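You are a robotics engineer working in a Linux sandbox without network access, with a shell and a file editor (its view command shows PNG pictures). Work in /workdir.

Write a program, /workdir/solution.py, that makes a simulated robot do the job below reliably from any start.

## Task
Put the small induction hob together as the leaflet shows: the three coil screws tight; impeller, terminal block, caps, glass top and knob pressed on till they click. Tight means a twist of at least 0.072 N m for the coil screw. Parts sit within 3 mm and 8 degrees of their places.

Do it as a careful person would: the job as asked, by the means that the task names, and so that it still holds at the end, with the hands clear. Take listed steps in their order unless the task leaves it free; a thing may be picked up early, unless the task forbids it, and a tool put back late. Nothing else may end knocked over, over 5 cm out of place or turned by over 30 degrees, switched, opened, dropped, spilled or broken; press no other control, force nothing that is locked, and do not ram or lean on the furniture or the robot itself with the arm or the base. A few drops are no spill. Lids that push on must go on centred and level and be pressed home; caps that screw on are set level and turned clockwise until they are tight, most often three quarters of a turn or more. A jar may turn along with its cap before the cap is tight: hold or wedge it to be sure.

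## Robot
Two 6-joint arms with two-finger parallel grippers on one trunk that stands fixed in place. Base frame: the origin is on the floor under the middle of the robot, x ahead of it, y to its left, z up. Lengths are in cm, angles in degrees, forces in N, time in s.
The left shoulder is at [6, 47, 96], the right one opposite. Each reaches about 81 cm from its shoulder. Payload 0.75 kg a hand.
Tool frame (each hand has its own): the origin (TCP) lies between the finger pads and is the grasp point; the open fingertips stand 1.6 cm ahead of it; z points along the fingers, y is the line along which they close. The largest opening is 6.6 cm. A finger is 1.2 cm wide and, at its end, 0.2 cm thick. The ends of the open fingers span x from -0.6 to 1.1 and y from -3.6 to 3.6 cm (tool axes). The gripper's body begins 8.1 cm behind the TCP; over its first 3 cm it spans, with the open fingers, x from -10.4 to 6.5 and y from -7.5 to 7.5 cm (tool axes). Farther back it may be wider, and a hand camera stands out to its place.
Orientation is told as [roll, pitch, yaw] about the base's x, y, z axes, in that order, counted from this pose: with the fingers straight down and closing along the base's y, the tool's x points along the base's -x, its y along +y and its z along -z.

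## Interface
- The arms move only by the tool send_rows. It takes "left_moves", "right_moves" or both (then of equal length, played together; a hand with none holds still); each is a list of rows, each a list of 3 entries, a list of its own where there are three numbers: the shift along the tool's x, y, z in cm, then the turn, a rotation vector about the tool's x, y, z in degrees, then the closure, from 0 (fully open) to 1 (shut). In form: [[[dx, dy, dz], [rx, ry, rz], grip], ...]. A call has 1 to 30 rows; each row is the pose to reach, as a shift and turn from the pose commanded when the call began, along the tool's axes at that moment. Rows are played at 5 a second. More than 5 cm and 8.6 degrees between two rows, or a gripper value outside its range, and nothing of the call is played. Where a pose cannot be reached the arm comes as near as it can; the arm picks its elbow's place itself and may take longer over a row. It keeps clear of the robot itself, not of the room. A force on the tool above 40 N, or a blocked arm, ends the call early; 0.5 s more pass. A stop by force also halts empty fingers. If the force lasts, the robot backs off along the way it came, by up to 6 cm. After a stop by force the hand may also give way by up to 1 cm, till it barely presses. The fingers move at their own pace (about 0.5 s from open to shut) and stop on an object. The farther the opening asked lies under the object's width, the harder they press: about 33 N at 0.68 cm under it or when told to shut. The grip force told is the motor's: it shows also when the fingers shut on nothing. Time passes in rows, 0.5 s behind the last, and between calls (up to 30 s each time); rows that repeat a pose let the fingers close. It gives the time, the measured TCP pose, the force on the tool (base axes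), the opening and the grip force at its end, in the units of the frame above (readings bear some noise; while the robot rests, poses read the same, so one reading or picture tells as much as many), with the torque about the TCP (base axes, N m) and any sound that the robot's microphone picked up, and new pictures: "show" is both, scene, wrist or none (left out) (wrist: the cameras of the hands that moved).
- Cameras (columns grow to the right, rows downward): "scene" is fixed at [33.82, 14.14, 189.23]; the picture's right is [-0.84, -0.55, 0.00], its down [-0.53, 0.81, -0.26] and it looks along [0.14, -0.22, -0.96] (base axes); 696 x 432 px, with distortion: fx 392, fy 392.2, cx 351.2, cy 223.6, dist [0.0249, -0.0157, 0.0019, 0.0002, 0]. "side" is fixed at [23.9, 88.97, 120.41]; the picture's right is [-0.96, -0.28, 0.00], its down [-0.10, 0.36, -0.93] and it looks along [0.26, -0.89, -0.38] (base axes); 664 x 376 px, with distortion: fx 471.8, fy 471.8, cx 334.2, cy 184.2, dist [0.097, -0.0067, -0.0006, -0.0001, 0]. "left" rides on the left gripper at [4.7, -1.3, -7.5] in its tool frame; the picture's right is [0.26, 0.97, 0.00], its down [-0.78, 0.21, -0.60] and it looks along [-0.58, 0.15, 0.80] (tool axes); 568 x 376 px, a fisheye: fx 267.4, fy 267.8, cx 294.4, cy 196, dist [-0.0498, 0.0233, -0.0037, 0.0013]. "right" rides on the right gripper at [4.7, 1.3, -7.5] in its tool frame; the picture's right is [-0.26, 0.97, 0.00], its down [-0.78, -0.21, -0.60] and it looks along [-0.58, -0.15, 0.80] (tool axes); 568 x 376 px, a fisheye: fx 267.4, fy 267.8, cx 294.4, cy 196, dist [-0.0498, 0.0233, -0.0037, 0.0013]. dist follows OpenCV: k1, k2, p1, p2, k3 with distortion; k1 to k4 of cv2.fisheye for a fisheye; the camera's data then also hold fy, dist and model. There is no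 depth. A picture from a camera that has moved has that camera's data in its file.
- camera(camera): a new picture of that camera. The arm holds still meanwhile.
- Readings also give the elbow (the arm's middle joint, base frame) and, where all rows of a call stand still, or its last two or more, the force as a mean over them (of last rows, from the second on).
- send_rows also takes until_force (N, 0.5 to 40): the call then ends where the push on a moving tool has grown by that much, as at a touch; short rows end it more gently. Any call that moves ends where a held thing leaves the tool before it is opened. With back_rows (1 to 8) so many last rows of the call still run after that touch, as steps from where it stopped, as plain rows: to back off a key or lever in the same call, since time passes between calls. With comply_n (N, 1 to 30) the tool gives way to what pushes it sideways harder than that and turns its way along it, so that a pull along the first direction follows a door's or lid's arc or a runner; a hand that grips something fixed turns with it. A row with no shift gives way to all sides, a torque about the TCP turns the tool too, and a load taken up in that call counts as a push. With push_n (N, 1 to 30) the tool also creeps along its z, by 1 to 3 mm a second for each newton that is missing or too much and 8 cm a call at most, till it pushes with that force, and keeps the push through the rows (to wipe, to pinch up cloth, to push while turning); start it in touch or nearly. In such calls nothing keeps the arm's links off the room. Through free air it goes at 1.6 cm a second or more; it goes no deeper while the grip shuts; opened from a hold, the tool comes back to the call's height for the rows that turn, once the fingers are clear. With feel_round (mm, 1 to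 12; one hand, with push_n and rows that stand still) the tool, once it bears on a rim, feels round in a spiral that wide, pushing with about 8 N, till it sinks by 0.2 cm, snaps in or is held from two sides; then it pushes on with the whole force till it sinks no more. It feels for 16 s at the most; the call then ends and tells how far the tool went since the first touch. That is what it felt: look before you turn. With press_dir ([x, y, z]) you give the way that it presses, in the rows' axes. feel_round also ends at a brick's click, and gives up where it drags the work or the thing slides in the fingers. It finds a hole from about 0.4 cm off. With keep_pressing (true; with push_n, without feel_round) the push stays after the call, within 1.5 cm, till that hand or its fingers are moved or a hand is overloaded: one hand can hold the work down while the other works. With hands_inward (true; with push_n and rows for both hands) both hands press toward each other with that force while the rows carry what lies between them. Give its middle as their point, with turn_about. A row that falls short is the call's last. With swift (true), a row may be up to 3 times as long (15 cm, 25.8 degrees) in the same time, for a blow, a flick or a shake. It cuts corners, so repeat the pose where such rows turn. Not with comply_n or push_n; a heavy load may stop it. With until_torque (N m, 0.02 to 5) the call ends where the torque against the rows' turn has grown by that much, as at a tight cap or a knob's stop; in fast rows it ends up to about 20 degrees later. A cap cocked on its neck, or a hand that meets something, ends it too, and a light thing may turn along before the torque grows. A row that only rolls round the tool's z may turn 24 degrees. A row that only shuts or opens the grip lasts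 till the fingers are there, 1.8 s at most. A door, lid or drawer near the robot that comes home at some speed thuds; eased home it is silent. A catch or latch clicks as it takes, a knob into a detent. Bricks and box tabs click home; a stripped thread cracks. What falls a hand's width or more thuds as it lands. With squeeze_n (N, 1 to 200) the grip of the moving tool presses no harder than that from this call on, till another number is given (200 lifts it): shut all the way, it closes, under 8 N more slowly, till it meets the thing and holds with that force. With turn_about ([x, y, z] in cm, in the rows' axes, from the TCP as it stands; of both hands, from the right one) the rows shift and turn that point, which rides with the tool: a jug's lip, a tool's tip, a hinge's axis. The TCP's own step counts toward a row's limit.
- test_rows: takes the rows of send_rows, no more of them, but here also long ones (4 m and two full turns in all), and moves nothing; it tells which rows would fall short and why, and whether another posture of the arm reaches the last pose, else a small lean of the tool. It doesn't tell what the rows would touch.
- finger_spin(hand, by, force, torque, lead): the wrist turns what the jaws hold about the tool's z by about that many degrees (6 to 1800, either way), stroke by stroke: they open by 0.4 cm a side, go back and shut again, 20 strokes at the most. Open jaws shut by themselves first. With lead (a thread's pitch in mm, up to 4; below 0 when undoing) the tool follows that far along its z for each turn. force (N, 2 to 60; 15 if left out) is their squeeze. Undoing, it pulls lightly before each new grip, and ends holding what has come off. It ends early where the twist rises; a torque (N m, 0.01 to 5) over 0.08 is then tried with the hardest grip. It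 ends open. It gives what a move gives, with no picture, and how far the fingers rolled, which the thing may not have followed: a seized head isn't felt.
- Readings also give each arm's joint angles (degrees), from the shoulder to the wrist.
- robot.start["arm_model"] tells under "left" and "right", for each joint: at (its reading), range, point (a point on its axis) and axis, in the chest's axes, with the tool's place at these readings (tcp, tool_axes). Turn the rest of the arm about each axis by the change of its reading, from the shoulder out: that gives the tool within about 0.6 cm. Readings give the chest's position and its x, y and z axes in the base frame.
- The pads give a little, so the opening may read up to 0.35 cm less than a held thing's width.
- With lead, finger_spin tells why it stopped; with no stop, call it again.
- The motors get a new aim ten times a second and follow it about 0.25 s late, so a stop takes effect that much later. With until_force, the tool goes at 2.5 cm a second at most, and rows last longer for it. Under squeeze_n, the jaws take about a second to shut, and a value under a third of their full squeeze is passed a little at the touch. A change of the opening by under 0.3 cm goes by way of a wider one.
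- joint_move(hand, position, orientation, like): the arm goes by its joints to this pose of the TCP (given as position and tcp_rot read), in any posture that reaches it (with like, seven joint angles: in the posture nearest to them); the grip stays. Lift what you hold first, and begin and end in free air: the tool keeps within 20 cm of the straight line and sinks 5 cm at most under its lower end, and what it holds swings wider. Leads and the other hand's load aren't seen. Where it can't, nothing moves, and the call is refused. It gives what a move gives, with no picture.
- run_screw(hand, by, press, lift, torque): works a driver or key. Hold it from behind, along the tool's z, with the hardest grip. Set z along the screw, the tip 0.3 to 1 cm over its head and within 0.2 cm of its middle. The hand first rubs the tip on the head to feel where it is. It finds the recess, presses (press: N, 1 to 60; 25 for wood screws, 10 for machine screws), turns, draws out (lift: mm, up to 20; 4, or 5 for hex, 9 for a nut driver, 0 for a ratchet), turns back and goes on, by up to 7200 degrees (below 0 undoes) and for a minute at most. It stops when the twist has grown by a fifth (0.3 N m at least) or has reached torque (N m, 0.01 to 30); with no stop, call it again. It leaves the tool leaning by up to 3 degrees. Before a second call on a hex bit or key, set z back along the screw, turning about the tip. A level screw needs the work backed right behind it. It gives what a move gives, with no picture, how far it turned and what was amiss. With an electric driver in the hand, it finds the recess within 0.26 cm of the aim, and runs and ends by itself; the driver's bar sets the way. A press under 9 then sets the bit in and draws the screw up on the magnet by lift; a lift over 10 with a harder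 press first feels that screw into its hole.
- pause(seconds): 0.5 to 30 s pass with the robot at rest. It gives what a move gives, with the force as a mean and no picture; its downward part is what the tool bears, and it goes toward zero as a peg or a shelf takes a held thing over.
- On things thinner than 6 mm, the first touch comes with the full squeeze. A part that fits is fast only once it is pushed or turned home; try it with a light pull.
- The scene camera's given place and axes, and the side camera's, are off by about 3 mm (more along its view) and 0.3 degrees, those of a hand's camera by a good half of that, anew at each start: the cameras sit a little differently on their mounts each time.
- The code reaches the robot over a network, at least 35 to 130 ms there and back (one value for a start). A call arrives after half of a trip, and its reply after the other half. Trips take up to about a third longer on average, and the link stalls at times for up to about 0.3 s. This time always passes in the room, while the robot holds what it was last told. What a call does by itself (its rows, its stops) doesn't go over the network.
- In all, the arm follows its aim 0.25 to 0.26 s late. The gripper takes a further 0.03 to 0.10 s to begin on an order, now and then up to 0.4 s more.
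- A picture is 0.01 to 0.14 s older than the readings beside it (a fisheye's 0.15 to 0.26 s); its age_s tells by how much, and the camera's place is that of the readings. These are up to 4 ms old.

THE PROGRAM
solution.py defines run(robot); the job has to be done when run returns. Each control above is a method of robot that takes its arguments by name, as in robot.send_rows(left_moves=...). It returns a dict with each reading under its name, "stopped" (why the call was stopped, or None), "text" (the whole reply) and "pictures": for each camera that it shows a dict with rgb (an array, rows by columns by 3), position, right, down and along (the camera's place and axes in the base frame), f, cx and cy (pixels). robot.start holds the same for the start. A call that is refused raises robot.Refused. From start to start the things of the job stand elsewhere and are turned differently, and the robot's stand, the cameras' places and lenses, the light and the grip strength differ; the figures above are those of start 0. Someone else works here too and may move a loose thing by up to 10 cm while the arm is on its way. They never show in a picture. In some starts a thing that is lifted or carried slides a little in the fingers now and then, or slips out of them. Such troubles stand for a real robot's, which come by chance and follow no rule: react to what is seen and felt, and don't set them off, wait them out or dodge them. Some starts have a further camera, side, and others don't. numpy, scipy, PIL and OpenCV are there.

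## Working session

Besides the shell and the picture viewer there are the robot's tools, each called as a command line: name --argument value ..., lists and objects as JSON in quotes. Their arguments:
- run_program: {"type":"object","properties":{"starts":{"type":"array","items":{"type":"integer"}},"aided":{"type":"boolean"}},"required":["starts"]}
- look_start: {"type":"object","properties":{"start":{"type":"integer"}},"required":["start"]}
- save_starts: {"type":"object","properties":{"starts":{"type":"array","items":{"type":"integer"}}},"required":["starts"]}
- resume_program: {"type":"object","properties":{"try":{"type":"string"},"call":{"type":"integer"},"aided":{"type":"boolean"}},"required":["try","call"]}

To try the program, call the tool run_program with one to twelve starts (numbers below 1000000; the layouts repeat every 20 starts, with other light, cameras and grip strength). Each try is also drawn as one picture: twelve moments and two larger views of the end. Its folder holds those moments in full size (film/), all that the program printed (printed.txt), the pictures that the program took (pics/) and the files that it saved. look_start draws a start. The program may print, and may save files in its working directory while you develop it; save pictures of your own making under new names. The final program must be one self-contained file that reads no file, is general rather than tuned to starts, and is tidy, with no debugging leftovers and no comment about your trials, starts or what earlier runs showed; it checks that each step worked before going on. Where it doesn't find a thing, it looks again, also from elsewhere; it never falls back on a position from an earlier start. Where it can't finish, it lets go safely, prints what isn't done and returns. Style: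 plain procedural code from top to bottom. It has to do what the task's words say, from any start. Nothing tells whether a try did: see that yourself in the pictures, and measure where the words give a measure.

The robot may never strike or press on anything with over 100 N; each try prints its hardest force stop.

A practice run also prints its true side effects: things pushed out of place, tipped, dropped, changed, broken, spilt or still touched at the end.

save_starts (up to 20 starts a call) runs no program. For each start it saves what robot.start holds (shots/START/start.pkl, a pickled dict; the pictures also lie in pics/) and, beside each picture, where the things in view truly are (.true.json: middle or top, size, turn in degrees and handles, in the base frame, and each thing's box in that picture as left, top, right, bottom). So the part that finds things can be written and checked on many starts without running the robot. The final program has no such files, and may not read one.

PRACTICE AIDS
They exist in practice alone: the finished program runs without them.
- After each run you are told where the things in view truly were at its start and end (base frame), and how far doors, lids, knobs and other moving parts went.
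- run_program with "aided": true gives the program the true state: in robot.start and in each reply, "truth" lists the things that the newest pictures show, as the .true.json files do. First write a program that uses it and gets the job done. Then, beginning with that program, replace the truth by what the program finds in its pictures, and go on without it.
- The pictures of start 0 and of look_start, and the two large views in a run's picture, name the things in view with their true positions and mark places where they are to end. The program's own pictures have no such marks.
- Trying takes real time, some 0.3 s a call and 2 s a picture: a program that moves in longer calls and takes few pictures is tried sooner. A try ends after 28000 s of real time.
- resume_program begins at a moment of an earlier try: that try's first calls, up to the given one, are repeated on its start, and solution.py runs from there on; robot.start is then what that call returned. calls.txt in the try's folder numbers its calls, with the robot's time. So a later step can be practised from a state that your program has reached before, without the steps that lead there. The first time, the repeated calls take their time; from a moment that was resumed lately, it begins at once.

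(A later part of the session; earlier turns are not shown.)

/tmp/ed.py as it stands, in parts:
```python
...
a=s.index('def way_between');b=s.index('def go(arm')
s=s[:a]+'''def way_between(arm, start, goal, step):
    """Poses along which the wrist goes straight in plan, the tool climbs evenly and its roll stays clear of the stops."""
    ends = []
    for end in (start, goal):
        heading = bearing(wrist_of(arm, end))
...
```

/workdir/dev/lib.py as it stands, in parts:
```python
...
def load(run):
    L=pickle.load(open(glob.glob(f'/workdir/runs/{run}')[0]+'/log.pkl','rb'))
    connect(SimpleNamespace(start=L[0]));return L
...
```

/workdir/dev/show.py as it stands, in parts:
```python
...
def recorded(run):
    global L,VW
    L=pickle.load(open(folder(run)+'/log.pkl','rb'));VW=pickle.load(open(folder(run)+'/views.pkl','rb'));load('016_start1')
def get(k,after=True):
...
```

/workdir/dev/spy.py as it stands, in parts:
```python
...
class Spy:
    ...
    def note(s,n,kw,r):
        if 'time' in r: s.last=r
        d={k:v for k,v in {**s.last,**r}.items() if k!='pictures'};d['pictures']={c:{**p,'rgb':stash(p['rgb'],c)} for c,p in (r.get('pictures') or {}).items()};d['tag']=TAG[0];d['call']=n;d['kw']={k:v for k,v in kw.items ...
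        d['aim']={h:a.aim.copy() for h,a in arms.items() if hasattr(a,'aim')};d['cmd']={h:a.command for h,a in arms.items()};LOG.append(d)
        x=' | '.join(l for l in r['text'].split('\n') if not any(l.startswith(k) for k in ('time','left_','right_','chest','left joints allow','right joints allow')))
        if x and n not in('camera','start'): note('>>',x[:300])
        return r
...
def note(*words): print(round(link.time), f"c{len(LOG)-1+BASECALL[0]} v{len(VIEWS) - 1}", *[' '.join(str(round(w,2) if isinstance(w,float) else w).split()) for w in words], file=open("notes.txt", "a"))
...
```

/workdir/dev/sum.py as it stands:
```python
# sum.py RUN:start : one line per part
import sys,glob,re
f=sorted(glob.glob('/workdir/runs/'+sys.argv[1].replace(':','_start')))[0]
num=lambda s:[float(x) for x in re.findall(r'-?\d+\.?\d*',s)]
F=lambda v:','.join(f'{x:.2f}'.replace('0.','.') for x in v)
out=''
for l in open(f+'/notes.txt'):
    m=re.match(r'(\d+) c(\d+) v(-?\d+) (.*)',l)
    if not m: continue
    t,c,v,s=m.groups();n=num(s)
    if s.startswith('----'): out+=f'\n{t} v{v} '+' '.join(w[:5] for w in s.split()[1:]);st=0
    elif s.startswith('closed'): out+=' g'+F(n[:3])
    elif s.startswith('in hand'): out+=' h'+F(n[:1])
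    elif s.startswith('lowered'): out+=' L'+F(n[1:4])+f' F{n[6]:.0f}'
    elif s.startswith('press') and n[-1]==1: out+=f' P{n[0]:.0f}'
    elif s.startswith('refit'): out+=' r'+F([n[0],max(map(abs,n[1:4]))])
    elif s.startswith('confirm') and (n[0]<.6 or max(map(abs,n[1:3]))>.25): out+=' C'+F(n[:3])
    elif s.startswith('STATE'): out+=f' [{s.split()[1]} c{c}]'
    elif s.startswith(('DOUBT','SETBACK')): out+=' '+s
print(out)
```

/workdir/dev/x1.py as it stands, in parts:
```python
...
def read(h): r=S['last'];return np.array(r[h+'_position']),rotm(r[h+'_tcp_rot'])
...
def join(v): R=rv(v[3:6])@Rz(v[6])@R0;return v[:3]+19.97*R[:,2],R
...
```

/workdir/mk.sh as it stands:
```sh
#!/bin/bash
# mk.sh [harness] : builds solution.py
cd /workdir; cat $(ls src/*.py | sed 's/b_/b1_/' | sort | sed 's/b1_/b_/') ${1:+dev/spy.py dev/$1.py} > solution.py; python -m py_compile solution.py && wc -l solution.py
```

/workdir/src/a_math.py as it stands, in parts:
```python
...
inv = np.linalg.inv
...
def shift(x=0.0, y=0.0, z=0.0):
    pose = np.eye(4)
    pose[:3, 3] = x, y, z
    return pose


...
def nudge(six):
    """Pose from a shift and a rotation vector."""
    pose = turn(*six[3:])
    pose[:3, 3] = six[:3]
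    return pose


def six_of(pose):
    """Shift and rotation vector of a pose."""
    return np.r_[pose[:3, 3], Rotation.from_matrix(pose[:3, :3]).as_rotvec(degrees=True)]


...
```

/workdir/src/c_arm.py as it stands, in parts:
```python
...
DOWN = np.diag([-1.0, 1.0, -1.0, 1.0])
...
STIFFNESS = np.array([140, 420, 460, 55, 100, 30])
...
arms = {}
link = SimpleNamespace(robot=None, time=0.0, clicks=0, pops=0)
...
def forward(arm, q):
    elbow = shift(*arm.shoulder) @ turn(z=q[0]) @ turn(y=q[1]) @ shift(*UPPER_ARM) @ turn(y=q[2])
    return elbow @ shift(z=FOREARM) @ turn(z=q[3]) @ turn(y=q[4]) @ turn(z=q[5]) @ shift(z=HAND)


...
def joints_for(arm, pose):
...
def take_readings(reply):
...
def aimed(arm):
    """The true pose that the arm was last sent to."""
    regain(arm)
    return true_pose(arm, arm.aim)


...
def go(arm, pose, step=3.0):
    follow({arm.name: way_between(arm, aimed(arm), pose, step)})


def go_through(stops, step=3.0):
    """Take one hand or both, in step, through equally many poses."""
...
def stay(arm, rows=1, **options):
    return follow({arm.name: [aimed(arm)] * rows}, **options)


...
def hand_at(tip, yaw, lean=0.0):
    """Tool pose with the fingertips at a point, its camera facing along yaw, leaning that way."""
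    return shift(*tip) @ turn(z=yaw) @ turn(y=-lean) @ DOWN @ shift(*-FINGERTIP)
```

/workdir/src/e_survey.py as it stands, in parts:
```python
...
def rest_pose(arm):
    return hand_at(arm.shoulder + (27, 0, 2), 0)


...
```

```bash
cd /workdir && cat dev/tr.py dev/joints.py && ls runs | tail -30 && for s in 19 13 15 16; do python dev/sum.py 043:$s; done
```

```text
screw: M4 pitch .07, 5.6-5.7 turns from first contact (tip z 3.5) to seat (3.1); head d.8 h.35. Fingers turn it down OK (own 300deg strokes); slip torque ~0.1?? caps pop ("heard: pop") when shaft is knocked. base collision: square corners 14.5x12, top 5.0.
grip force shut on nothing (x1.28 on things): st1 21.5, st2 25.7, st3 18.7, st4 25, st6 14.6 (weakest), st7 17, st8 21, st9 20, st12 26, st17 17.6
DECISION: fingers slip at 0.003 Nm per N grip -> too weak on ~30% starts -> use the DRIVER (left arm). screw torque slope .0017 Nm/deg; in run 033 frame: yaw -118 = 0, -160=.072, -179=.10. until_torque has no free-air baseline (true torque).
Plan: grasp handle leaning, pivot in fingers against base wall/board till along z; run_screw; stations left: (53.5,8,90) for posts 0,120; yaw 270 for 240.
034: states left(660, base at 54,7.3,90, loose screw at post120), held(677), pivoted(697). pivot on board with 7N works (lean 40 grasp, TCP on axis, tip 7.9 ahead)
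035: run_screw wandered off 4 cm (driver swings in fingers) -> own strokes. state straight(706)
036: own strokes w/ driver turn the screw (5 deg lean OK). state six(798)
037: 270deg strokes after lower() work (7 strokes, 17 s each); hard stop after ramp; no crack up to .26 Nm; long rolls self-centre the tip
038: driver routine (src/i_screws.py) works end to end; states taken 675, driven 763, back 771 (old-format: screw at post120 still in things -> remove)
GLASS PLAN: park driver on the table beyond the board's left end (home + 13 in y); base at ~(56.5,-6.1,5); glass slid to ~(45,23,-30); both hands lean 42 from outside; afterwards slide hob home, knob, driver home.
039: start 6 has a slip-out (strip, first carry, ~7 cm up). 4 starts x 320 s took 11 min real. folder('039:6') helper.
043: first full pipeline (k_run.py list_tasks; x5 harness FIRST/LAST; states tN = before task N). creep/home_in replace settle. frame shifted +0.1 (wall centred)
# tr.py RUN hand from to : tip in the base's frame
exec(open('/workdir/dev/show.py').read())
recorded(sys.argv[1]);h=sys.argv[2];i0,i1=int(sys.argv[3]),int(sys.argv[4]);get(max(k for k,v in enumerate(VW) if v['i']<=max(i0,VW[0]['i'])))
F=lambda v,n=2:' '.join(f'{x:.{n}f}' for x in v)
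for i in range(i0,min(i1+1,len(L))):
    take_readings(L[i]);a=arms[h];print(i,F(carry(inv(bench.base.pose),tip_of(a.pose))),'F',F(a.force,0),'gap',a.gap,end=' | ')
# joints.py RUN hand from to
exec(open('/workdir/dev/show.py').read())
recorded(sys.argv[1]);h=sys.argv[2];get(len(VW)-1);q0=c0=None
F=lambda v:' '.join(f'{x:.2f}'.replace('0.','.') for x in v)
for i in range(int(sys.argv[3]),min(int(sys.argv[4])+1,len(L))):
    take_readings(L[i]);a=arms[h]
    if L[i]['cmd'][h] is None: continue
    c=joints_for(a,L[i]['cmd'][h]);J=[0,1,2,3,4]
    if q0 is not None: print(i,'dq',F((a.q-q0)[J]),'| dc',F((c-c0)[J]),'| lead',F((c-a.q)[J]),'| tip',F(tip_of(a.pose)),'miss',F(tip_of(a.pose)-tip_of(true_pose(a,L[i]['aim'][h]))))
    q0,c0=a.q,c
031_start4
031_start5
031_start6
031_start7
031_start8
031_start9
032_start18
033_start18
034_start18
035_start18
036_start18
037_start18
038_start18
039_start1
039_start10
039_start3
039_start6
040_start1
040_start10
040_start13
040_start14
040_start7
041_start13
042_start1
042_start10
043_start13
043_start15
043_start16
043_start19
044_start15
 [t1 c56] [t2 c69]
256 v33 termi block right 0 0.81 r.83,.04 g-.06,-.02,-.11 h.79 h.78 L.22,.27,1.11 F1 h.80 h.79 L.00,.06,.08 F13 C.91,-.26,-.23 r.85,.10 [t3 c173]
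368 v43 fan frame right 20 3.35 r.79,.05 g.06,.02,-.07 h.64 h.67 L.04,.09,.05 F5 r.75,.03 [t4 c241]
409 v47 air baffl right 14 1.33 r.88,.07 g-.04,-.00,-.04 h.68 h.78 L.19,.04,.01 F7 r.92,.02 [t5 c268]
444 v51 impel right 0 0.08 r.91,.04 g.06,.03,.06 h.57 h.58 L.08,.03,-.03 F10 r.89,.10 [t6 c295]
479 v55 power modul right 30 4.13 r.76,.07 g-.00,-.07,-.09 h.71 h.72 L.11,.01,-.00 F4 r.65,.10 [t7 c322]
582 v65 key strip left 14 1.31 r.88,.04 g-.02,.05,.05 h.80 h.80 L.26,-.13,1.40 F2 h.81 h.80 L.24,-.18,1.41 F0 h.80 h.81 L.15,-.20,1.11 F3 h.80 h.80 L.08,-.16,.01 F6 r.88,.06 [t8 c419]
644 v75 cap left 0 0.0 r.92,.02 g.07,-.02,.08 h.72 h.75 L.07,-.05,.09 F9 P4 r.94,.02 [t9 c449]
678 v79 cap left 14 2.16 r.93,.02 g.03,.07,-.05 h.70 h.60 L.37,-.33,1.72 F2 h.69 h.66 L.06,-.02,.60 F3 h.69 h.64 L-.18,-.02,.03 F14 r.89,.05 [t10 c501]
788 v91 cap left 14 0.69 r.93,.04 g.04,-.04,-.04 h.67 h.74 L.28,-.09,1.47 F2 h.71 h.78 L-.03,.03,.26 F11 P4 r.88,.05 [t11 c573]
832 v97 cap left 0 0.08 r.94,.01 g.06,-.06,-.05 h.73 h.85 L.18,-.07,-.06 F8 P4 r.84,.05 [t12 c601]
888 v103 sprin right 0 0.07 r.76,.02 g-.01,.02,.05 h.74 h.81 L.09,.11,-.14 F10 r.79,.02 [t13 c644]
926 v107 sprin right 8 0.2 r.76,.11 g.02,.08,-.10 h.71 h.72 L-.05,-.02,-.04 F7 r.75,.06 [t14 c671]
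960 v111 coil right 35 4.86 r.75,.09 g.04,.01,-.02 h.72 h.73 L.20,.15,1.24 F0 h.74 h.74 L.04,-.00,.01 F4 r.76,.07 [t15 c710]
1005 v117 screw right 14 1.01 r.79,.09 g.07,-.04,-.08 h.49 h.49 L.04,.05,-.01 F6 r.80,.04 [t16 c736]
1139 v129 screw right 8 0.43 r.80,.04 g-.05,.03,-.03 h.46 h.45 L.05,.07,.05 F10 r.74,.01 [t17 c827]
1174 v133 screw right 14 0.97 r.73,.11 g.04,-.04,-.04 h.52 h.46 L.01,-.05,.01 F8 r.27,.08 DOUBT the screw does not sit right [t18 c852] L-.01,-.18,.20 F18 L.01,-.27,-.09 F8 L.02,-.29,-.19 F7 L.10,-.01,-.03 F7 L.12,-.19,-.07 F9 L.23,-.08,.20 F9 L.03,-.32,-.07 F8 L.03,-.02,-.29 F7 L.13,-.49,-.14 F12 L.11,-.14,-.07 F9 L-.11,-.09,.31 F1 [t19 c1036] L.02,-.08,.14 F14 L.30,-.10,-.64 F7 L-.02,-.26,-.63 F7 L.03,.02,-.49 F8 [t20 c1144] L.13,.03,.13 F12 L.23,-.01,.07 F6 L-.08,.09,-.80 F8 L-.01,.02,.37 F8 L.18,-.13,.13 F9
 [t1 c56] [t2 c69]
265 v33 termi block right 0 0.8 r.83,.03 g.05,.00,.05 h.85 h.81 L.02,.14,.84 F7 h.84 h.83 L-.06,.07,.06 F11 r.84,.11 [t3 c173]
377 v43 fan frame right 20 2.94 r.82,.04 g-.04,.01,-.09 h.72 h.68 L.00,.09,.10 F7 r.69,.04 [t4 c239]
417 v47 air baffl right 14 1.3 r.88,.02 g.05,.02,.02 h.72 h.75 L.16,.02,.01 F9 r.92,.05 [t5 c267]
455 v51 impel right 0 0.02 r.91,.04 g-.03,-.02,.18 h.64 h.75 L.21,.15,.40 F8 P4 r.85,.10 [t6 c294]
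491 v55 power modul right 30 4.01 r.71,.03 g.08,.04,.08 h.71 h.72 L.11,-.01,.02 F6 r.70,.11 [t7 c321]
597 v65 key strip left 14 1.18 r.89,.03 g-.04,-.00,-.06 h.83 h.87 L.14,-.05,-.01 F14 r.91,.06 [t8 c394]
637 v69 cap left 0 0.0 r.91,.03 g-.12,.11,.02 h.66 h.71 L.16,-.02,-.05 F6 P4 r.93,.04 [t9 c423]
672 v73 cap left 14 2.12 r.92,.03 g.01,-.06,.11 h.60 h.66 L.03,-.05,.09 F9 P4 r.90,.05 [t10 c452]
764 v81 cap left 14 0.66 r.94,.02 g.02,-.06,.06 h.72 h.83 L.10,-.06,.11 F10 P4 r.88,.09 [t11 c520]
805 v85 cap left 0 0.05 r.92,.01 g.08,-.03,-.05 h.75 h.83 L.12,.00,-.18 F11 r.87,.06 [t12 c546]
861 v91 sprin right 0 0.01 r.76,.08 g-.00,.04,-.01 h.74 h.68 L.01,.04,-.01 F9 r.81,.02 [t13 c587]
898 v95 sprin right 8 0.2 r.28,.56
 [t1 c56] [t2 c69]
239 v31 termi block right 0 0.78 r.87,.01 g-.03,-.04,-.09 h.81 h.82 L.32,.31,1.21 F3 h.82 h.80 L.05,.11,.82 F8 h.81 h.81 L.16,.17,1.03 F8 h.82 h.83 L-.07,-.10,.03 F15 r.86,.08 [t3 c183]
370 v45 fan frame right 20 2.57 r.83,.07 g.08,.04,.15 h.70 h.69 L.05,.10,.04 F10 r.73,.04 [t4 c247]
408 v49 air baffl right 14 1.21 r.89,.03 g.05,.02,.03 h.76 h.76 L.19,.05,1.12 F8 h.71 h.83 L.13,.03,.03 F7 r.92,.03 [t5 c284]
454 v55 impel right 0 0.0 r.90,.02 g-.06,-.04,-.12 h.74 h.67 L-.01,-.03,.08 F7 r.90,.08 [t6 c312]
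490 v59 power modul right 25 3.65 r.76,.02 g.08,.03,.04 h.71 h.72 L.13,.02,-.05 F10 r.71,.10 [t7 c342]
594 v69 key strip left 14 1.16 r.87,.09 g.16,-.09,.26 h.81 h.79 L.20,-.13,.99 F10 h.81 h.80 L.17,-.10,1.00 F8 h.82 h.83 L.28,-.21,1.07 F9 h.81 h.80 L.22,-.24,1.13 F4 h.82 h.84 L.26,-.01,.05 F7 r.83,.07 [t8 c454]
670 v81 cap left 0 0.04 r.91,.01 g-.10,-.01,.06 h.68 h.66 L.09,.03,-.09 F10 r.92,.03 [t9 c482]
703 v85 cap left 14 1.51 r.90,.04 g.08,-.01,-.08 h.29 h.41 L-.04,.15,-.17 F11 h.28 h.31 L-.03,.11,-.30 F12 h.29 h.32 L-.20,.07,-.29 F11 h.29 h.31 L.19,-.30,.05 F7 h.38 h.32 L.14,.02,-.32 F5 h.35 h.30 L.08,-.18,-.05 F5 L-.21,-.00,-.24 F17
 [t1 c56] [t2 c69]
249 v31 termi block right 0 0.81 r.85,.06 g.11,.07,.10 h.79 h.77 L-.02,.06,.07 F11 r.80,.14 [t3 c151]
350 v39 fan frame right 20 2.79 r.27,1.43
```

View /workdir/start0/pics/000_scene.png

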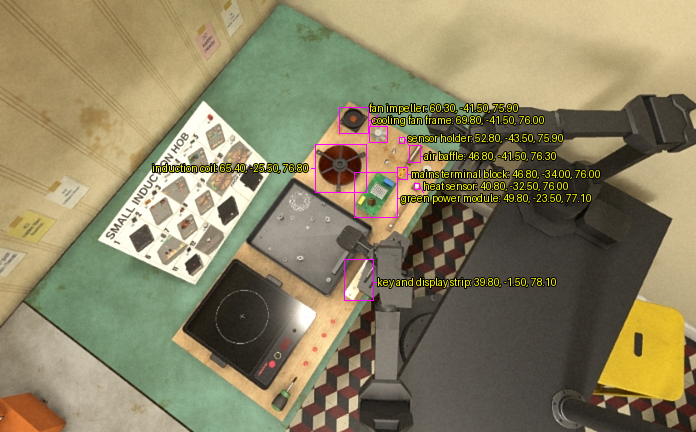

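```bash
cd /workdir && grep -n "key strip" -A22 runs/043_start19/notes.txt | sed -n 30,75p | cut -c1-150; python dev/joints.py 043:19 left 368 416
```

```text
176-607 c381 v67 confirm base 0.76 [ 0.01 0. 0.08 0.12 -0. 0.01]
177-609 c383 v68 in hand 0.8 [-0. -0. 0.01 -0.05 -0.04 0.02]
178-609 c383 v68 confirm base 0.75 [0. 0. 0.09 0.18 0.02 0.04]
179-612 c386 v68 lowered 1.0 [ 0.26 -0.13 1.4 ] [0.7 1.2 1.7]
180-614 c388 v69 in hand 0.81 [-0. 0. 0. 0.16 0.07 -0.02]
181-614 c388 v69 confirm base 0.75 [ 0.02 -0.02 0.08 0.11 -0.02 -0.09]
182-616 c390 v70 in hand 0.8 [-0. 0. 0. -0.08 -0.06 -0.01]
183-616 c390 v70 confirm base 0.74 [-0.01 0.02 0.08 0.19 -0.01 0.11]
184-620 c395 v70 lowered 1.0 [ 0.24 -0.18 1.41] [ 0.5 -0.4 0.4]
185-623 c397 v71 in hand 0.8 [-0. 0. 0. -0.07 -0.08 -0.03]
186-623 c397 v71 confirm base 0.75 [ 0.02 0.01 0.07 0.11 -0.01 -0.11]
187-625 c399 v72 in hand 0.81 [-0. -0. 0. -0.06 0.02 0.02]
188-625 c399 v72 confirm base 0.75 [-0.02 0.01 0.1 0.19 -0.01 0.11]
189-628 c403 v72 lowered 0.7 [ 0.15 -0.2 1.11] [-0.2 0.9 3.1]
190-631 c405 v73 in hand 0.8 [-0. 0. 0. 0.2 0.07 -0.05]
191-631 c405 v73 confirm base 0.76 [-0.01 -0. 0.07 0.13 -0.01 -0.05]
192-633 c407 v74 in hand 0.8 [ 0. -0. -0. -0.14 -0.01 0.03]
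193-633 c407 v74 confirm base 0.75 [-0. 0.01 0.08 0.19 -0.01 0.06]
194-640 c415 v74 lowered -0.5 [ 0.08 -0.16 0.01] [-7.8 5.4 6. ]
--
197:644 c419 v75 refit key strip 0.88 [ 0.06 -0.05 0.03 0.22 -0.2 0.08]
198-644 c419 v75 STATE t8 21:11:01 cpu 78
199-644 c419 v75 ---- cap left 0 0.0
200-649 c421 v76 refit cap 0.92 [ 0.02 0. 0. -0. -0. -0. ]
201-656 c429 v76 at grasp [ 0.08 -0.01 0.08] [-3. 1.4 1. ]
202-657 c430 v76 closed [ 0.07 -0.02 0.08] 1.12
203-663 c433 v77 in hand 0.72 [-0.05 0.02 -0.04 -0.01 0.05 0. ]
204-663 c433 v77 confirm base 0.76 [-0. -0.01 0.07 0.05 -0.06 0.09]
205-666 c435 v78 in hand 0.75 [ 0.01 -0. -0.01 0. 0.01 -0. ]
206-666 c435 v78 confirm base 0.76 [-0. 0. 0.07 0.07 -0.08 0.02]
207-673 c444 v78 lowered -0.5 [ 0.07 -0.05 0.09] [-7.4 4.8 8.6]
208-673 c445 v78 >> heard: snap
209-674 c445 v78 press 4 [47.75 17.14 79.82] [-6.5 6.2 13.3] 1
210-674 c445 v78 seated [ 0.09 0.01 -0.02]
211-678 c449 v79 confirm base 0.74 [-0.01 -0.05 0.09 0.09 -0.02 -0.1 ]
212-678 c449 v79 refit cap 0.94 [ 0.01 0.02 0.02 0.1 -0.1 0. ]
213-678 c449 v79 STATE t9 21:11:32 cpu 79
214-678 c449 v79 ---- cap left 14 2.16
215-683 c451 v80 refit cap 0.93 [ 0.02 0.01 0. -0. -0. -0. ]
216-688 c457 v80 at grasp [ 0.01 0.08 -0.07] [-0.3 -0.8 -1.2]
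217-690 c458 v80 closed [ 0.03 0.07 -0.05] 1.12
218-696 c461 v81 in hand 0.7 [-0.11 0.01 -0.05 0.01 0.08 0. ]
219-696 c461 v81 confirm base 0.75 [ 0.08 0.04 -0.01 0.22 0.06 0.13]
369 dq .04 .13 -.00 -.05 .03 | dc .00 .00 .00 .00 .00 | lead -.11 -.78 .37 -.17 -.51 | tip 39.95 -2.56 8.14 miss -.05 .01 -.22
370 dq .21 .95 .51 -.24 -1.61 | dc .46 1.08 .69 -.26 -1.89 | lead .14 -.65 .54 -.18 -.78 | tip 4.14 -2.51 78.97 miss .10 .06 .12
371 dq -.01 .22 .22 -.53 -1.12 | dc -.13 .64 -.85 -.39 -.31 | lead .02 -.23 -.53 -.04 .03 | tip 4.17 -2.79 78.71 miss .13 -.22 .36
372 dq .02 .69 .15 .30 -.58 | dc -.01 .78 .17 .30 -.30 | lead -.01 -.14 -.51 -.04 .32 | tip 4.23 -2.64 77.92 miss .19 -.07 .17
373 dq -.00 .66 .28 -.19 -.18 | dc .02 .54 .19 -.44 -.31 | lead .01 -.25 -.59 -.29 .18 | tip 4.01 -2.45 77.10 miss -.03 .12 -.16
374 dq -.01 .18 .16 -.12 -.41 | dc .00 .29 .25 -.15 -.59 | lead .02 -.15 -.50 -.32 .01 | tip 39.98 -2.47 76.85 miss -.06 .10 -.01
375 dq -.00 -.00 .21 .00 -.22 | dc -.01 -.02 .16 -.04 -.27 | lead .02 -.17 -.55 -.36 -.05 | tip 39.96 -2.44 76.75 miss -.07 .13 -.11
376 dq -.03 -.21 .21 -.32 -.30 | dc -.01 -2.31 .18 -.07 -.27 | lead .04 -2.27 -.58 -.12 -.02 | tip 39.91 -2.57 76.88 miss -.13 -.00 .03
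377 dq .04 -.09 .14 .22 -.34 | dc -.03 .97 .24 .47 -.26 | lead -.02 -1.21 -.48 .13 .05 | tip 4.05 -2.56 76.91 miss .01 .01 .06
378 dq -.02 -.06 .11 .08 .03 | dc .00 .00 .00 .00 .00 | lead -.00 -1.15 -.59 .05 .02 | tip 4.02 -2.52 76.91 miss -.02 .05 .05
379 dq -.03 -2.12 -1.77 .25 3.88 | dc -.24 -3.41 -2.09 .59 4.11 | lead -.22 -2.44 -.92 .39 .26 | tip 4.05 -2.68 79.87 miss .01 -.11 .02
380 dq 14.07 -9.49 11.17 -2.31 1.71 | dc 14.25 -7.45 11.92 -2.73 1.44 | lead -.04 -.40 -.16 -.02 -.01 | tip 47.50 8.99 83.32 miss -.14 .32 -.55
381 dq .00 -.02 .07 -.00 -.05 | dc .00 .00 .00 .00 .00 | lead -.04 -.39 -.23 -.02 .04 | tip 47.49 9.00 83.30 miss -.15 .33 -.58
382 dq -.01 1.37 .67 -.50 -2.12 | dc -.19 1.03 1.13 -.74 -2.76 | lead -.22 -.72 .23 -.26 -.60 | tip 47.52 8.85 81.71 miss -.12 .19 -.35
383 dq -.01 -.00 .04 -.00 -.04 | dc .00 .00 .00 .00 .00 | lead -.22 -.72 .18 -.26 -.56 | tip 47.51 8.85 81.69 miss -.13 .19 -.37
384 dq -.03 .03 -.19 -.35 -.42 | dc .12 -1.44 -.69 -.23 -.35 | lead -.07 -2.19 -.32 -.13 -.48 | tip 47.64 8.59 81.81 miss -.01 -.06 .02
385 dq .01 .26 .08 .12 -.36 | dc -.03 2.05 -.19 .35 -.16 | lead -.10 -.40 -.58 .09 -.29 | tip 47.69 8.62 81.52 miss .04 -.03 .13
386 dq .03 .21 -.08 -.04 -.62 | dc .00 .42 .01 -.18 -.30 | lead -.14 -.19 -.49 -.06 .03 | tip 47.90 8.52 81.39 miss .25 -.13 .41
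387 dq -.33 -2.27 -.78 .74 2.96 | dc -.15 -4.12 -1.31 .52 2.94 | lead .04 -2.05 -1.01 -.27 .01 | tip 47.62 8.49 83.86 miss -.02 -.17 .38
388 dq .01 -.08 .09 -.03 -.14 | dc .00 .00 .00 .00 .00 | lead .03 -1.97 -1.10 -.25 .16 | tip 47.64 8.47 83.91 miss -.00 -.18 .42
389 dq .18 1.31 1.50 -.59 -2.54 | dc .34 2.82 2.47 -.57 -2.73 | lead .19 -.46 -.14 -.23 -.03 | tip 47.59 8.62 81.95 miss -.06 -.03 -.13
390 dq .01 .01 .04 -.01 -.05 | dc .00 .00 .00 .00 .00 | lead .18 -.47 -.18 -.22 .02 | tip 47.59 8.63 81.92 miss -.06 -.02 -.16
391 dq -.02 .35 -.04 .27 .01 | dc -.14 .16 -.47 .23 -.33 | lead .06 -.66 -.61 -.25 -.32 | tip 47.57 8.73 81.57 miss -.07 .08 -.21
392 dq .03 .34 -.29 .01 .12 | dc -.02 .32 -.03 -.11 -.36 | lead .00 -.68 -.35 -.38 -.80 | tip 47.61 8.73 81.39 miss -.03 .09 .01
393 dq -.02 -.09 .13 -.15 -.72 | dc .04 .08 -.27 -.14 -.01 | lead .06 -.51 -.75 -.36 -.09 | tip 47.76 8.56 81.46 miss .12 -.08 .08
394 dq .04 .04 -.05 -.09 .29 | dc -.02 .02 .13 .03 .60 | lead .00 -.53 -.57 -.25 .23 | tip 47.70 8.61 81.44 miss .05 -.03 .06
395 dq -.04 .09 -.05 .03 -.62 | dc -.00 .43 -.01 -.04 -.73 | lead .04 -.19 -.53 -.32 .12 | tip 47.87 8.47 81.40 miss .23 -.17 .42
396 dq .07 -1.65 -1.51 .11 3.70 | dc .16 -3.69 -1.75 .39 3.48 | lead .12 -2.23 -.78 -.04 -.10 | tip 47.72 8.55 83.67 miss .07 -.10 .19
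397 dq -.01 -.05 .02 .07 -.05 | dc .00 .00 .00 .00 .00 | lead .13 -2.18 -.80 -.11 -.05 | tip 47.74 8.55 83.71 miss .10 -.09 .23
398 dq .12 1.27 .85 -.13 -1.99 | dc .16 3.03 1.48 -.39 -1.94 | lead .17 -.42 -.17 -.36 .00 | tip 47.85 8.66 82.09 miss .02 -.02 .02
399 dq .00 -.01 .07 -.01 -.05 | dc -.00 .00 -.01 .01 .01 | lead .17 -.40 -.24 -.34 .07 | tip 47.84 8.67 82.07 miss .01 -.01 -.00
400 dq .02 .48 -.12 -.01 .13 | dc -.14 .23 -.32 -.09 -.31 | lead .01 -.65 -.45 -.43 -.37 | tip 47.77 8.75 81.66 miss -.04 .09 -.14
401 dq -.02 .24 -.04 -.32 -.33 | dc .02 .38 -.12 -.14 -.33 | lead .05 -.50 -.52 -.25 -.36 | tip 47.77 8.60 81.48 miss -.04 -.06 .08
402 dq .06 .42 -.02 -.33 -.56 | dc .00 .42 .00 -.03 -.30 | lead .00 -.50 -.50 .05 -.10 | tip 47.85 8.51 81.12 miss .04 -.15 .13
403 dq .01 -.04 .13 -.01 -.45 | dc .00 .32 -.02 -.03 -.21 | lead -.01 -.14 -.65 .03 .13 | tip 47.95 8.46 81.12 miss .14 -.20 .42
404 dq -.07 -2.09 -1.33 .67 3.64 | dc -.16 -4.03 -1.62 .73 3.52 | lead -.11 -2.08 -.94 .09 .01 | tip 47.82 8.57 83.69 miss .01 -.09 .19
405 dq -.08 -.06 .07 .22 -.10 | dc .00 .00 .00 .00 .00 | lead -.03 -2.01 -1.00 -.13 .11 | tip 47.83 8.56 83.71 miss .01 -.10 .21
406 dq .27 .57 2.19 -.77 -2.94 | dc .31 2.04 3.19 -.57 -3.07 | lead .01 -.54 .00 .08 -.01 | tip 47.78 8.77 82.14 miss .14 -.08 .06
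407 dq .00 -.01 .07 -.01 -.05 | dc .00 .00 .00 .00 .00 | lead .01 -.53 -.06 .09 .04 | tip 47.77 8.78 82.12 miss .13 -.07 .04
408 dq -.02 .25 -.09 .04 .13 | dc -.02 .34 -.45 -.27 .26 | lead .01 -.44 -.42 -.22 .17 | tip 47.71 8.80 81.92 miss .08 -.03 .12
409 dq .01 .40 .07 -.04 -.29 | dc -.03 .53 -.11 -.04 -.40 | lead -.02 -.31 -.60 -.22 .07 | tip 47.69 8.83 81.50 miss .06 -.01 .11
410 dq -.03 .55 -.06 .03 -.23 | dc .01 .41 .02 -.04 -.31 | lead .02 -.45 -.52 -.28 -.01 | tip 47.66 8.83 81.00 miss .02 -.01 .01
411 dq -.10 .08 .07 .06 -.25 | dc -.00 .32 -.01 -.03 -.22 | lead .12 -.21 -.61 -.38 .02 | tip 47.63 8.76 8.89 miss -.00 -.07 .20
412 dq -.03 .43 -.08 -.10 -.27 | dc -.00 .32 -.02 -.03 -.22 | lead .15 -.32 -.54 -.31 .07 | tip 47.63 8.70 8.53 miss -.01 -.13 .14
413 dq -.02 .41 .04 .04 -.38 | dc .00 .32 .01 -.03 -.25 | lead .18 -.41 -.57 -.38 .20 | tip 47.63 8.70 8.11 miss -.01 -.13 .03
414 dq .06 .12 .00 -.12 -.16 | dc .00 .32 -.01 -.04 -.23 | lead .13 -.21 -.57 -.30 .12 | tip 47.67 8.70 8.01 miss .03 -.13 .23
415 dq -.02 .06 -.09 .07 -.05 | dc -.00 .32 -.01 -.04 -.23 | lead .15 .05 -.49 -.41 -.05 | tip 47.72 8.67 8.00 miss .08 -.16 .52
416 dq -.03 .07 -.16 .01 .08 | dc -.25 -2.14 -.52 .36 -.03 | lead -.07 -2.16 -.85 -.06 -.16 | tip 47.72 8.62 8.01 miss .01 -.05 .01
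```

```bash
cd /workdir && cat > dev/tau.py <<'E'
# tau.py RUN hand from to : motor torque from the force reading against the lead
exec(open('/workdir/dev/show.py').read())
recorded(sys.argv[1]);h=sys.argv[2];get(len(VW)-1);q0=c0=None
F=lambda v:' '.join(f'{x:5.2f}' for x in v)
def jac(a,q):
    T=forward(a,q);J=[]
    for s in np.eye(6)*1e-3:
        U=forward(a,q+s);J.append(np.r_[(U-T)[:3,3]/100,Rotation.from_matrix(U[:3,:3]@T[:3,:3].T).as_rotvec()]/np.radians(1e-3))
    return np.array(J)
for i in range(int(sys.argv[3]),min(int(sys.argv[4])+1,len(L))):
    take_readings(L[i]);a=arms[h]
    if L[i]['cmd'][h] is None: continue
    c=joints_for(a,L[i]['cmd'][h]);J=[0,1,2,3,4]
    tau=jac(a,a.q)@np.r_[a.force,L[i][h+'_wrist_torque']]
    if q0 is not None: print(i,'dq',F((a.q-q0)[J]),'| lead',F((c-a.q)[J]),'| -tau/K',F((-tau/STIFFNESS*100)[J]),'| diff',F(((c-a.q)+tau/STIFFNESS*100)[J]))
    q0,c0=a.q,c
E
python dev/tau.py 043:19 left 380 416; python - <<'E'
import pickle
L=pickle.load(open('/workdir/runs/043_start19/log.pkl','rb'))
print(L[400]['text'])
E
```

```text
381 dq  0.00 -0.02  0.07 -0.00 -0.05 | lead -0.04 -0.39 -0.23 -0.02  0.04 | -tau/K -0.06  0.23  0.16  0.06  0.14 | diff  0.02 -0.62 -0.40 -0.08 -0.10
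382 dq -0.01  1.37  0.67 -0.50 -2.12 | lead -0.22 -0.72  0.23 -0.26 -0.60 | -tau/K -0.04  0.23  0.08 -0.07 -0.17 | diff -0.19 -0.96  0.15 -0.19 -0.44
383 dq -0.01 -0.00  0.04 -0.00 -0.04 | lead -0.22 -0.72  0.18 -0.26 -0.56 | -tau/K  0.03  0.08 -0.04 -0.11 -0.36 | diff -0.24 -0.81  0.22 -0.15 -0.20
384 dq -0.03  0.03 -0.19 -0.35 -0.42 | lead -0.07 -2.19 -0.32 -0.13 -0.48 | -tau/K  0.44 -0.44 -0.32  0.07 -0.46 | diff -0.51 -1.74  0.00 -0.20 -0.02
385 dq  0.01  0.26  0.08  0.12 -0.36 | lead -0.10 -0.40 -0.58  0.09 -0.29 | -tau/K  0.05 -0.16 -0.48 -0.19 -1.55 | diff -0.16 -0.24 -0.10  0.28  1.27
386 dq  0.03  0.21 -0.08 -0.04 -0.62 | lead -0.14 -0.19 -0.49 -0.06  0.03 | -tau/K -0.55  0.19  0.07 -0.29 -0.09 | diff  0.41 -0.38 -0.56  0.23  0.12
387 dq -0.33 -2.27 -0.78  0.74  2.96 | lead  0.04 -2.05 -1.01 -0.27  0.01 | -tau/K  0.41 -0.51 -0.25  0.21  0.02 | diff -0.37 -1.54 -0.77 -0.49 -0.01
388 dq  0.01 -0.08  0.09 -0.03 -0.14 | lead  0.03 -1.97 -1.10 -0.25  0.16 | -tau/K -0.03 -0.55 -0.24 -0.12  0.13 | diff  0.06 -1.42 -0.86 -0.13  0.02
389 dq  0.18  1.31  1.50 -0.59 -2.54 | lead  0.19 -0.46 -0.14 -0.23 -0.03 | -tau/K -0.01  0.22  0.16 -0.02  0.16 | diff  0.20 -0.68 -0.30 -0.20 -0.19
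390 dq  0.01  0.01  0.04 -0.01 -0.05 | lead  0.18 -0.47 -0.18 -0.22  0.02 | -tau/K -0.03  0.25  0.19  0.06  0.20 | diff  0.22 -0.72 -0.37 -0.28 -0.19
391 dq -0.02  0.35 -0.04  0.27  0.01 | lead  0.06 -0.66 -0.61 -0.25 -0.32 | -tau/K -0.11 -0.10 -0.44 -0.19 -1.50 | diff  0.17 -0.56 -0.17 -0.07  1.17
392 dq  0.03  0.34 -0.29  0.01  0.12 | lead  0.00 -0.68 -0.35 -0.38 -0.80 | -tau/K  0.56 -0.26 -0.56  0.14 -1.79 | diff -0.56 -0.43  0.21 -0.51  0.99
393 dq -0.02 -0.09  0.13 -0.15 -0.72 | lead  0.06 -0.51 -0.75 -0.36 -0.09 | -tau/K  0.25 -0.13 -0.35 -0.04 -1.20 | diff -0.19 -0.38 -0.40 -0.32  1.11
394 dq  0.04  0.04 -0.05 -0.09  0.29 | lead  0.00 -0.53 -0.57 -0.25  0.23 | -tau/K  0.11 -0.03 -0.11 -0.03 -0.31 | diff -0.10 -0.50 -0.46 -0.21  0.54
395 dq -0.04  0.09 -0.05  0.03 -0.62 | lead  0.04 -0.19 -0.53 -0.32  0.12 | -tau/K  0.01  0.05  0.05 -0.08  0.06 | diff  0.03 -0.25 -0.59 -0.24  0.06
396 dq  0.07 -1.65 -1.51  0.11  3.70 | lead  0.12 -2.23 -0.78 -0.04 -0.10 | -tau/K  0.01 -0.50 -0.18 -0.03  0.26 | diff  0.11 -1.73 -0.59 -0.01 -0.35
397 dq -0.01 -0.05  0.02  0.07 -0.05 | lead  0.13 -2.18 -0.80 -0.11 -0.05 | -tau/K  0.13 -0.50 -0.23  0.04  0.08 | diff  0.00 -1.67 -0.57 -0.15 -0.13
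398 dq  0.12  1.27  0.85 -0.13 -1.99 | lead  0.17 -0.42 -0.17 -0.36  0.00 | -tau/K -0.20  0.19  0.09 -0.20 -0.06 | diff  0.37 -0.61 -0.25 -0.16  0.06
399 dq  0.00 -0.01  0.07 -0.01 -0.05 | lead  0.17 -0.40 -0.24 -0.34  0.07 | -tau/K  0.25  0.20  0.08  0.18 -0.14 | diff -0.08 -0.60 -0.32 -0.52  0.20
400 dq  0.02  0.48 -0.12 -0.01  0.13 | lead  0.01 -0.65 -0.45 -0.43 -0.37 | -tau/K  0.14 -0.05 -0.36 -0.25 -1.30 | diff -0.13 -0.60 -0.08 -0.18  0.93
401 dq -0.02  0.24 -0.04 -0.32 -0.33 | lead  0.05 -0.50 -0.52 -0.25 -0.36 | -tau/K  0.40  0.08 -0.13  0.16 -0.73 | diff -0.34 -0.58 -0.39 -0.42  0.37
402 dq  0.06  0.42 -0.02 -0.33 -0.56 | lead  0.00 -0.50 -0.50  0.05 -0.10 | -tau/K -0.02 -0.08 -0.31 -0.34 -1.08 | diff  0.02 -0.42 -0.19  0.39  0.97
403 dq  0.01 -0.04  0.13 -0.01 -0.45 | lead -0.01 -0.14 -0.65  0.03  0.13 | -tau/K -0.24  0.34  0.11 -0.23 -0.26 | diff  0.22 -0.48 -0.76  0.26  0.39
404 dq -0.07 -2.09 -1.33  0.67  3.64 | lead -0.11 -2.08 -0.94  0.09  0.01 | -tau/K -0.23 -0.43 -0.16 -0.30  0.22 | diff  0.12 -1.64 -0.78  0.39 -0.21
405 dq -0.08 -0.06  0.07  0.22 -0.10 | lead -0.03 -2.01 -1.00 -0.13  0.11 | -tau/K -0.09 -0.36 -0.06 -0.07  0.42 | diff  0.06 -1.65 -0.94 -0.05 -0.31
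406 dq  0.27  0.57  2.19 -0.77 -2.94 | lead  0.01 -0.54  0.00  0.08 -0.01 | -tau/K  0.02  0.31  0.20  0.12  0.15 | diff -0.02 -0.85 -0.20 -0.04 -0.17
407 dq  0.00 -0.01  0.07 -0.01 -0.05 | lead  0.01 -0.53 -0.06  0.09  0.04 | -tau/K -0.05  0.25  0.17 -0.01  0.13 | diff  0.06 -0.78 -0.23  0.09 -0.09
408 dq -0.02  0.25 -0.09  0.04  0.13 | lead  0.01 -0.44 -0.42 -0.22  0.17 | -tau/K  0.22  0.03 -0.11  0.00 -0.43 | diff -0.21 -0.47 -0.31 -0.22  0.60
409 dq  0.01  0.40  0.07 -0.04 -0.29 | lead -0.02 -0.31 -0.60 -0.22  0.07 | -tau/K -0.32  0.22  0.01 -0.21 -0.36 | diff  0.30 -0.53 -0.61 -0.01  0.43
410 dq -0.03  0.55 -0.06  0.03 -0.23 | lead  0.02 -0.45 -0.52 -0.28 -0.01 | -tau/K  0.71 -0.07 -0.36  0.17 -1.23 | diff -0.69 -0.38 -0.16 -0.46  1.22
411 dq -0.10  0.08  0.07  0.06 -0.25 | lead  0.12 -0.21 -0.61 -0.38  0.02 | -tau/K  0.22  0.04 -0.07 -0.06 -0.45 | diff -0.10 -0.26 -0.53 -0.32  0.47
412 dq -0.03  0.43 -0.08 -0.10 -0.27 | lead  0.15 -0.32 -0.54 -0.31  0.07 | -tau/K  0.18  0.11 -0.12  0.05 -0.68 | diff -0.02 -0.43 -0.42 -0.37  0.75
413 dq -0.02  0.41  0.04  0.04 -0.38 | lead  0.18 -0.41 -0.57 -0.38  0.20 | -tau/K  0.36  0.09 -0.08  0.21 -0.53 | diff -0.18 -0.51 -0.49 -0.59  0.72
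414 dq  0.06  0.12  0.00 -0.12 -0.16 | lead  0.13 -0.21 -0.57 -0.30  0.12 | -tau/K  0.02  0.13 -0.11 -0.32 -0.73 | diff  0.11 -0.34 -0.46  0.02  0.85
415 dq -0.02  0.06 -0.09  0.07 -0.05 | lead  0.15  0.05 -0.49 -0.41 -0.05 | -tau/K  0.49  0.47 -0.25  0.06 -1.70 | diff -0.35 -0.42 -0.25 -0.46  1.65
416 dq -0.03  0.07 -0.16  0.01  0.08 | lead -0.07 -2.16 -0.85 -0.06 -0.16 | -tau/K -0.09 -0.31  0.04 -0.08  0.62 | diff  0.02 -1.85 -0.89  0.02 -0.78
time: 626.1
left_position: [47.52, 9.28, 82.8]
left_tcp_rot: [0.3, -11.8, -89.8]
left_ft_force: [-5.2, 4.4, 1.2]
left_wrist_torque: [0.03, -0.05, -0.06]
left_finger_gap: 1.38
left_gripper_force: 25.0
left_joint angles: [39.1, 44.7, 0.0, 66.3, 10.1, 61.6, -55.0]
left_elbow: [25.7, 31.0, 113.1]
right_position: [33.42, -47.12, 99.6]
right_tcp_rot: [-0.8, -0.3, 0.3]
right_ft_force: [1.4, 0.1, -0.5]
right_wrist_torque: [0.03, -0.02, -0.01]
right_finger_gap: 1.86
right_gripper_force: 0.1
right_joint angles: [0.3, -14.7, 0.0, 118.1, -0.8, 76.4, 0.2]
right_elbow: [4.1, -47.0, 126.5]
left joints allow a turn about the tool's z of: [120.0, -230.0]
chest position: [-0.0, -0.0, 96.02]
chest axes: [[1.0, 0.0, 0.0], [0.0, 1.0, 0.0], [0.0, 0.0, 1.0]]
```

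```bash
cd /workdir && cat > dev/x7.py <<'E'
RESUME=None
F=lambda v:' '.join(f'{x:5.2f}' for x in v)
def jm(a,c,like=True):
    T=forward(a,c);ang=Rotation.from_matrix((T@DOWN)[:3,:3]).as_euler('xyz',degrees=True)
    kw=dict(like=[-c[0] if 0 else c[0],c[1],0,c[2],c[3],c[4],c[5]]) if like else {}
    if like: kw['like']=[float(x) for x in kw['like']]
    r=link.robot.joint_move(hand=a.name,position=T[:3,3].tolist(),orientation=ang.tolist(),**kw);take_readings(r);a.command=T;return r
def rw(a,c):
    s=six_of(inv(a.command)@forward(a,c)).round(2);a.command=a.command@nudge(s)
    r=link.robot.send_rows(**{a.name+'_moves':[[s[:3].tolist(),s[3:].tolist(),0.]]});take_readings(r);return r
def main():
    a=arms['left']
    for b in arms.values(): go_through({b.name:[shift(z=4)@aimed(b),rest_pose(b)]})
    P=hand_at((47.5,8.6,88),-90,12)
    for name,f in (('like',jm),('rows',rw),('nolike',lambda a,c:jm(a,c,False))):
        go(a,shift(z=5)@P);go(a,P);r=stay(a);note(name,a.q,r['left_joint angles'])
        c=joints_for(a,a.command)
        for step,n in (((0,.2,0,0,-.15,0),10),((.1,0,0,0,0,0),6),((0,0,0,0,.1,0),8),((0,0,-.15,.15,0,0),9)):
            for i in range(n):
                q0=a.q;t0=link.time;c=c+step;f(a,c);note('dt',link.time-t0,'dq',F(a.q-q0),'lead',F(c-a.q),'F',a.force)
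        a.command=None
E
./mk.sh x7
```

```text
2029 solution.py
```

run_program --starts '[19]' --aided true

```text
start 19: the program ran to its end; ended at 99 s after 114 calls; force stops 0; side effects: none; picture: runs/045_start19/film.png
truly, at the start (base frame, cm): cooling fan frame middle [69.8, -41.5, 76.0], turned -90.0 degrees; green power module middle [49.8, -23.5, 77.1], turned -90.0 degrees; key and display strip middle [39.8, -1.5, 78.1], turned -90.0 degrees; touch key spring middle [52.8, -34.5, 76.0], turned -90.0 degrees; touch key spring middle [52.8, -39.0, 76.0], turned -90.0 degrees; air baffle middle [46.8, -41.5, 76.3], turned -90.0 degrees; induction coil middle [65.4, -25.5, 76.8], turned -90.0 degrees; sensor holder middle [52.8, -43.5, 75.9], turned -90.0 degrees; heat sensor middle [40.8, -32.5, 76.0], turned -90.0 degrees; fan impeller middle [60.3, -41.5, 75.9], turned -90.0 degrees; red retaining cap middle [39.8, 15.0, 75.8], turned -90.0 degrees; red retaining cap middle [39.8, 19.4, 75.8], turned -90.0 degrees; red retaining cap middle [39.8, 23.8, 75.8], turned -90.0 degrees; red retaining cap middle [39.8, 28.2, 75.8], turned -90.0 degrees; mains terminal block middle [46.8, -34.0, 76.0], turned -90.0 degrees; coil screw middle [40.8, -17.5, 75.8], turned -90.0 degrees
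truly, at the end (base frame, cm): cooling fan frame middle [69.8, -41.5, 76.0], turned -90.0 degrees; green power module middle [49.8, -23.5, 77.1], turned -90.0 degrees; key and display strip middle [39.8, -1.5, 78.1], turned -90.0 degrees; touch key spring middle [52.8, -34.5, 76.0], turned -90.0 degrees; touch key spring middle [52.8, -39.0, 76.0], turned -90.0 degrees; air baffle middle [46.8, -41.5, 76.3], turned -90.0 degrees; induction coil middle [65.4, -25.5, 76.8], turned -90.0 degrees; sensor holder middle [52.8, -43.5, 75.9], turned -90.0 degrees; heat sensor middle [40.8, -32.5, 76.0], turned -90.0 degrees; fan impeller middle [60.3, -41.5, 75.9], turned -90.0 degrees; red retaining cap middle [39.8, 15.0, 75.8], turned -90.0 degrees; red retaining cap middle [39.8, 19.4, 75.8], turned -90.0 degrees; red retaining cap middle [39.8, 23.8, 75.8], turned -90.0 degrees; red retaining cap middle [39.8, 28.2, 75.8], turned -90.0 degrees; mains terminal block middle [46.8, -34.0, 76.0], turned -90.0 degrees; coil screw middle [40.8, -17.5, 75.8], turned -90.0 degrees
```

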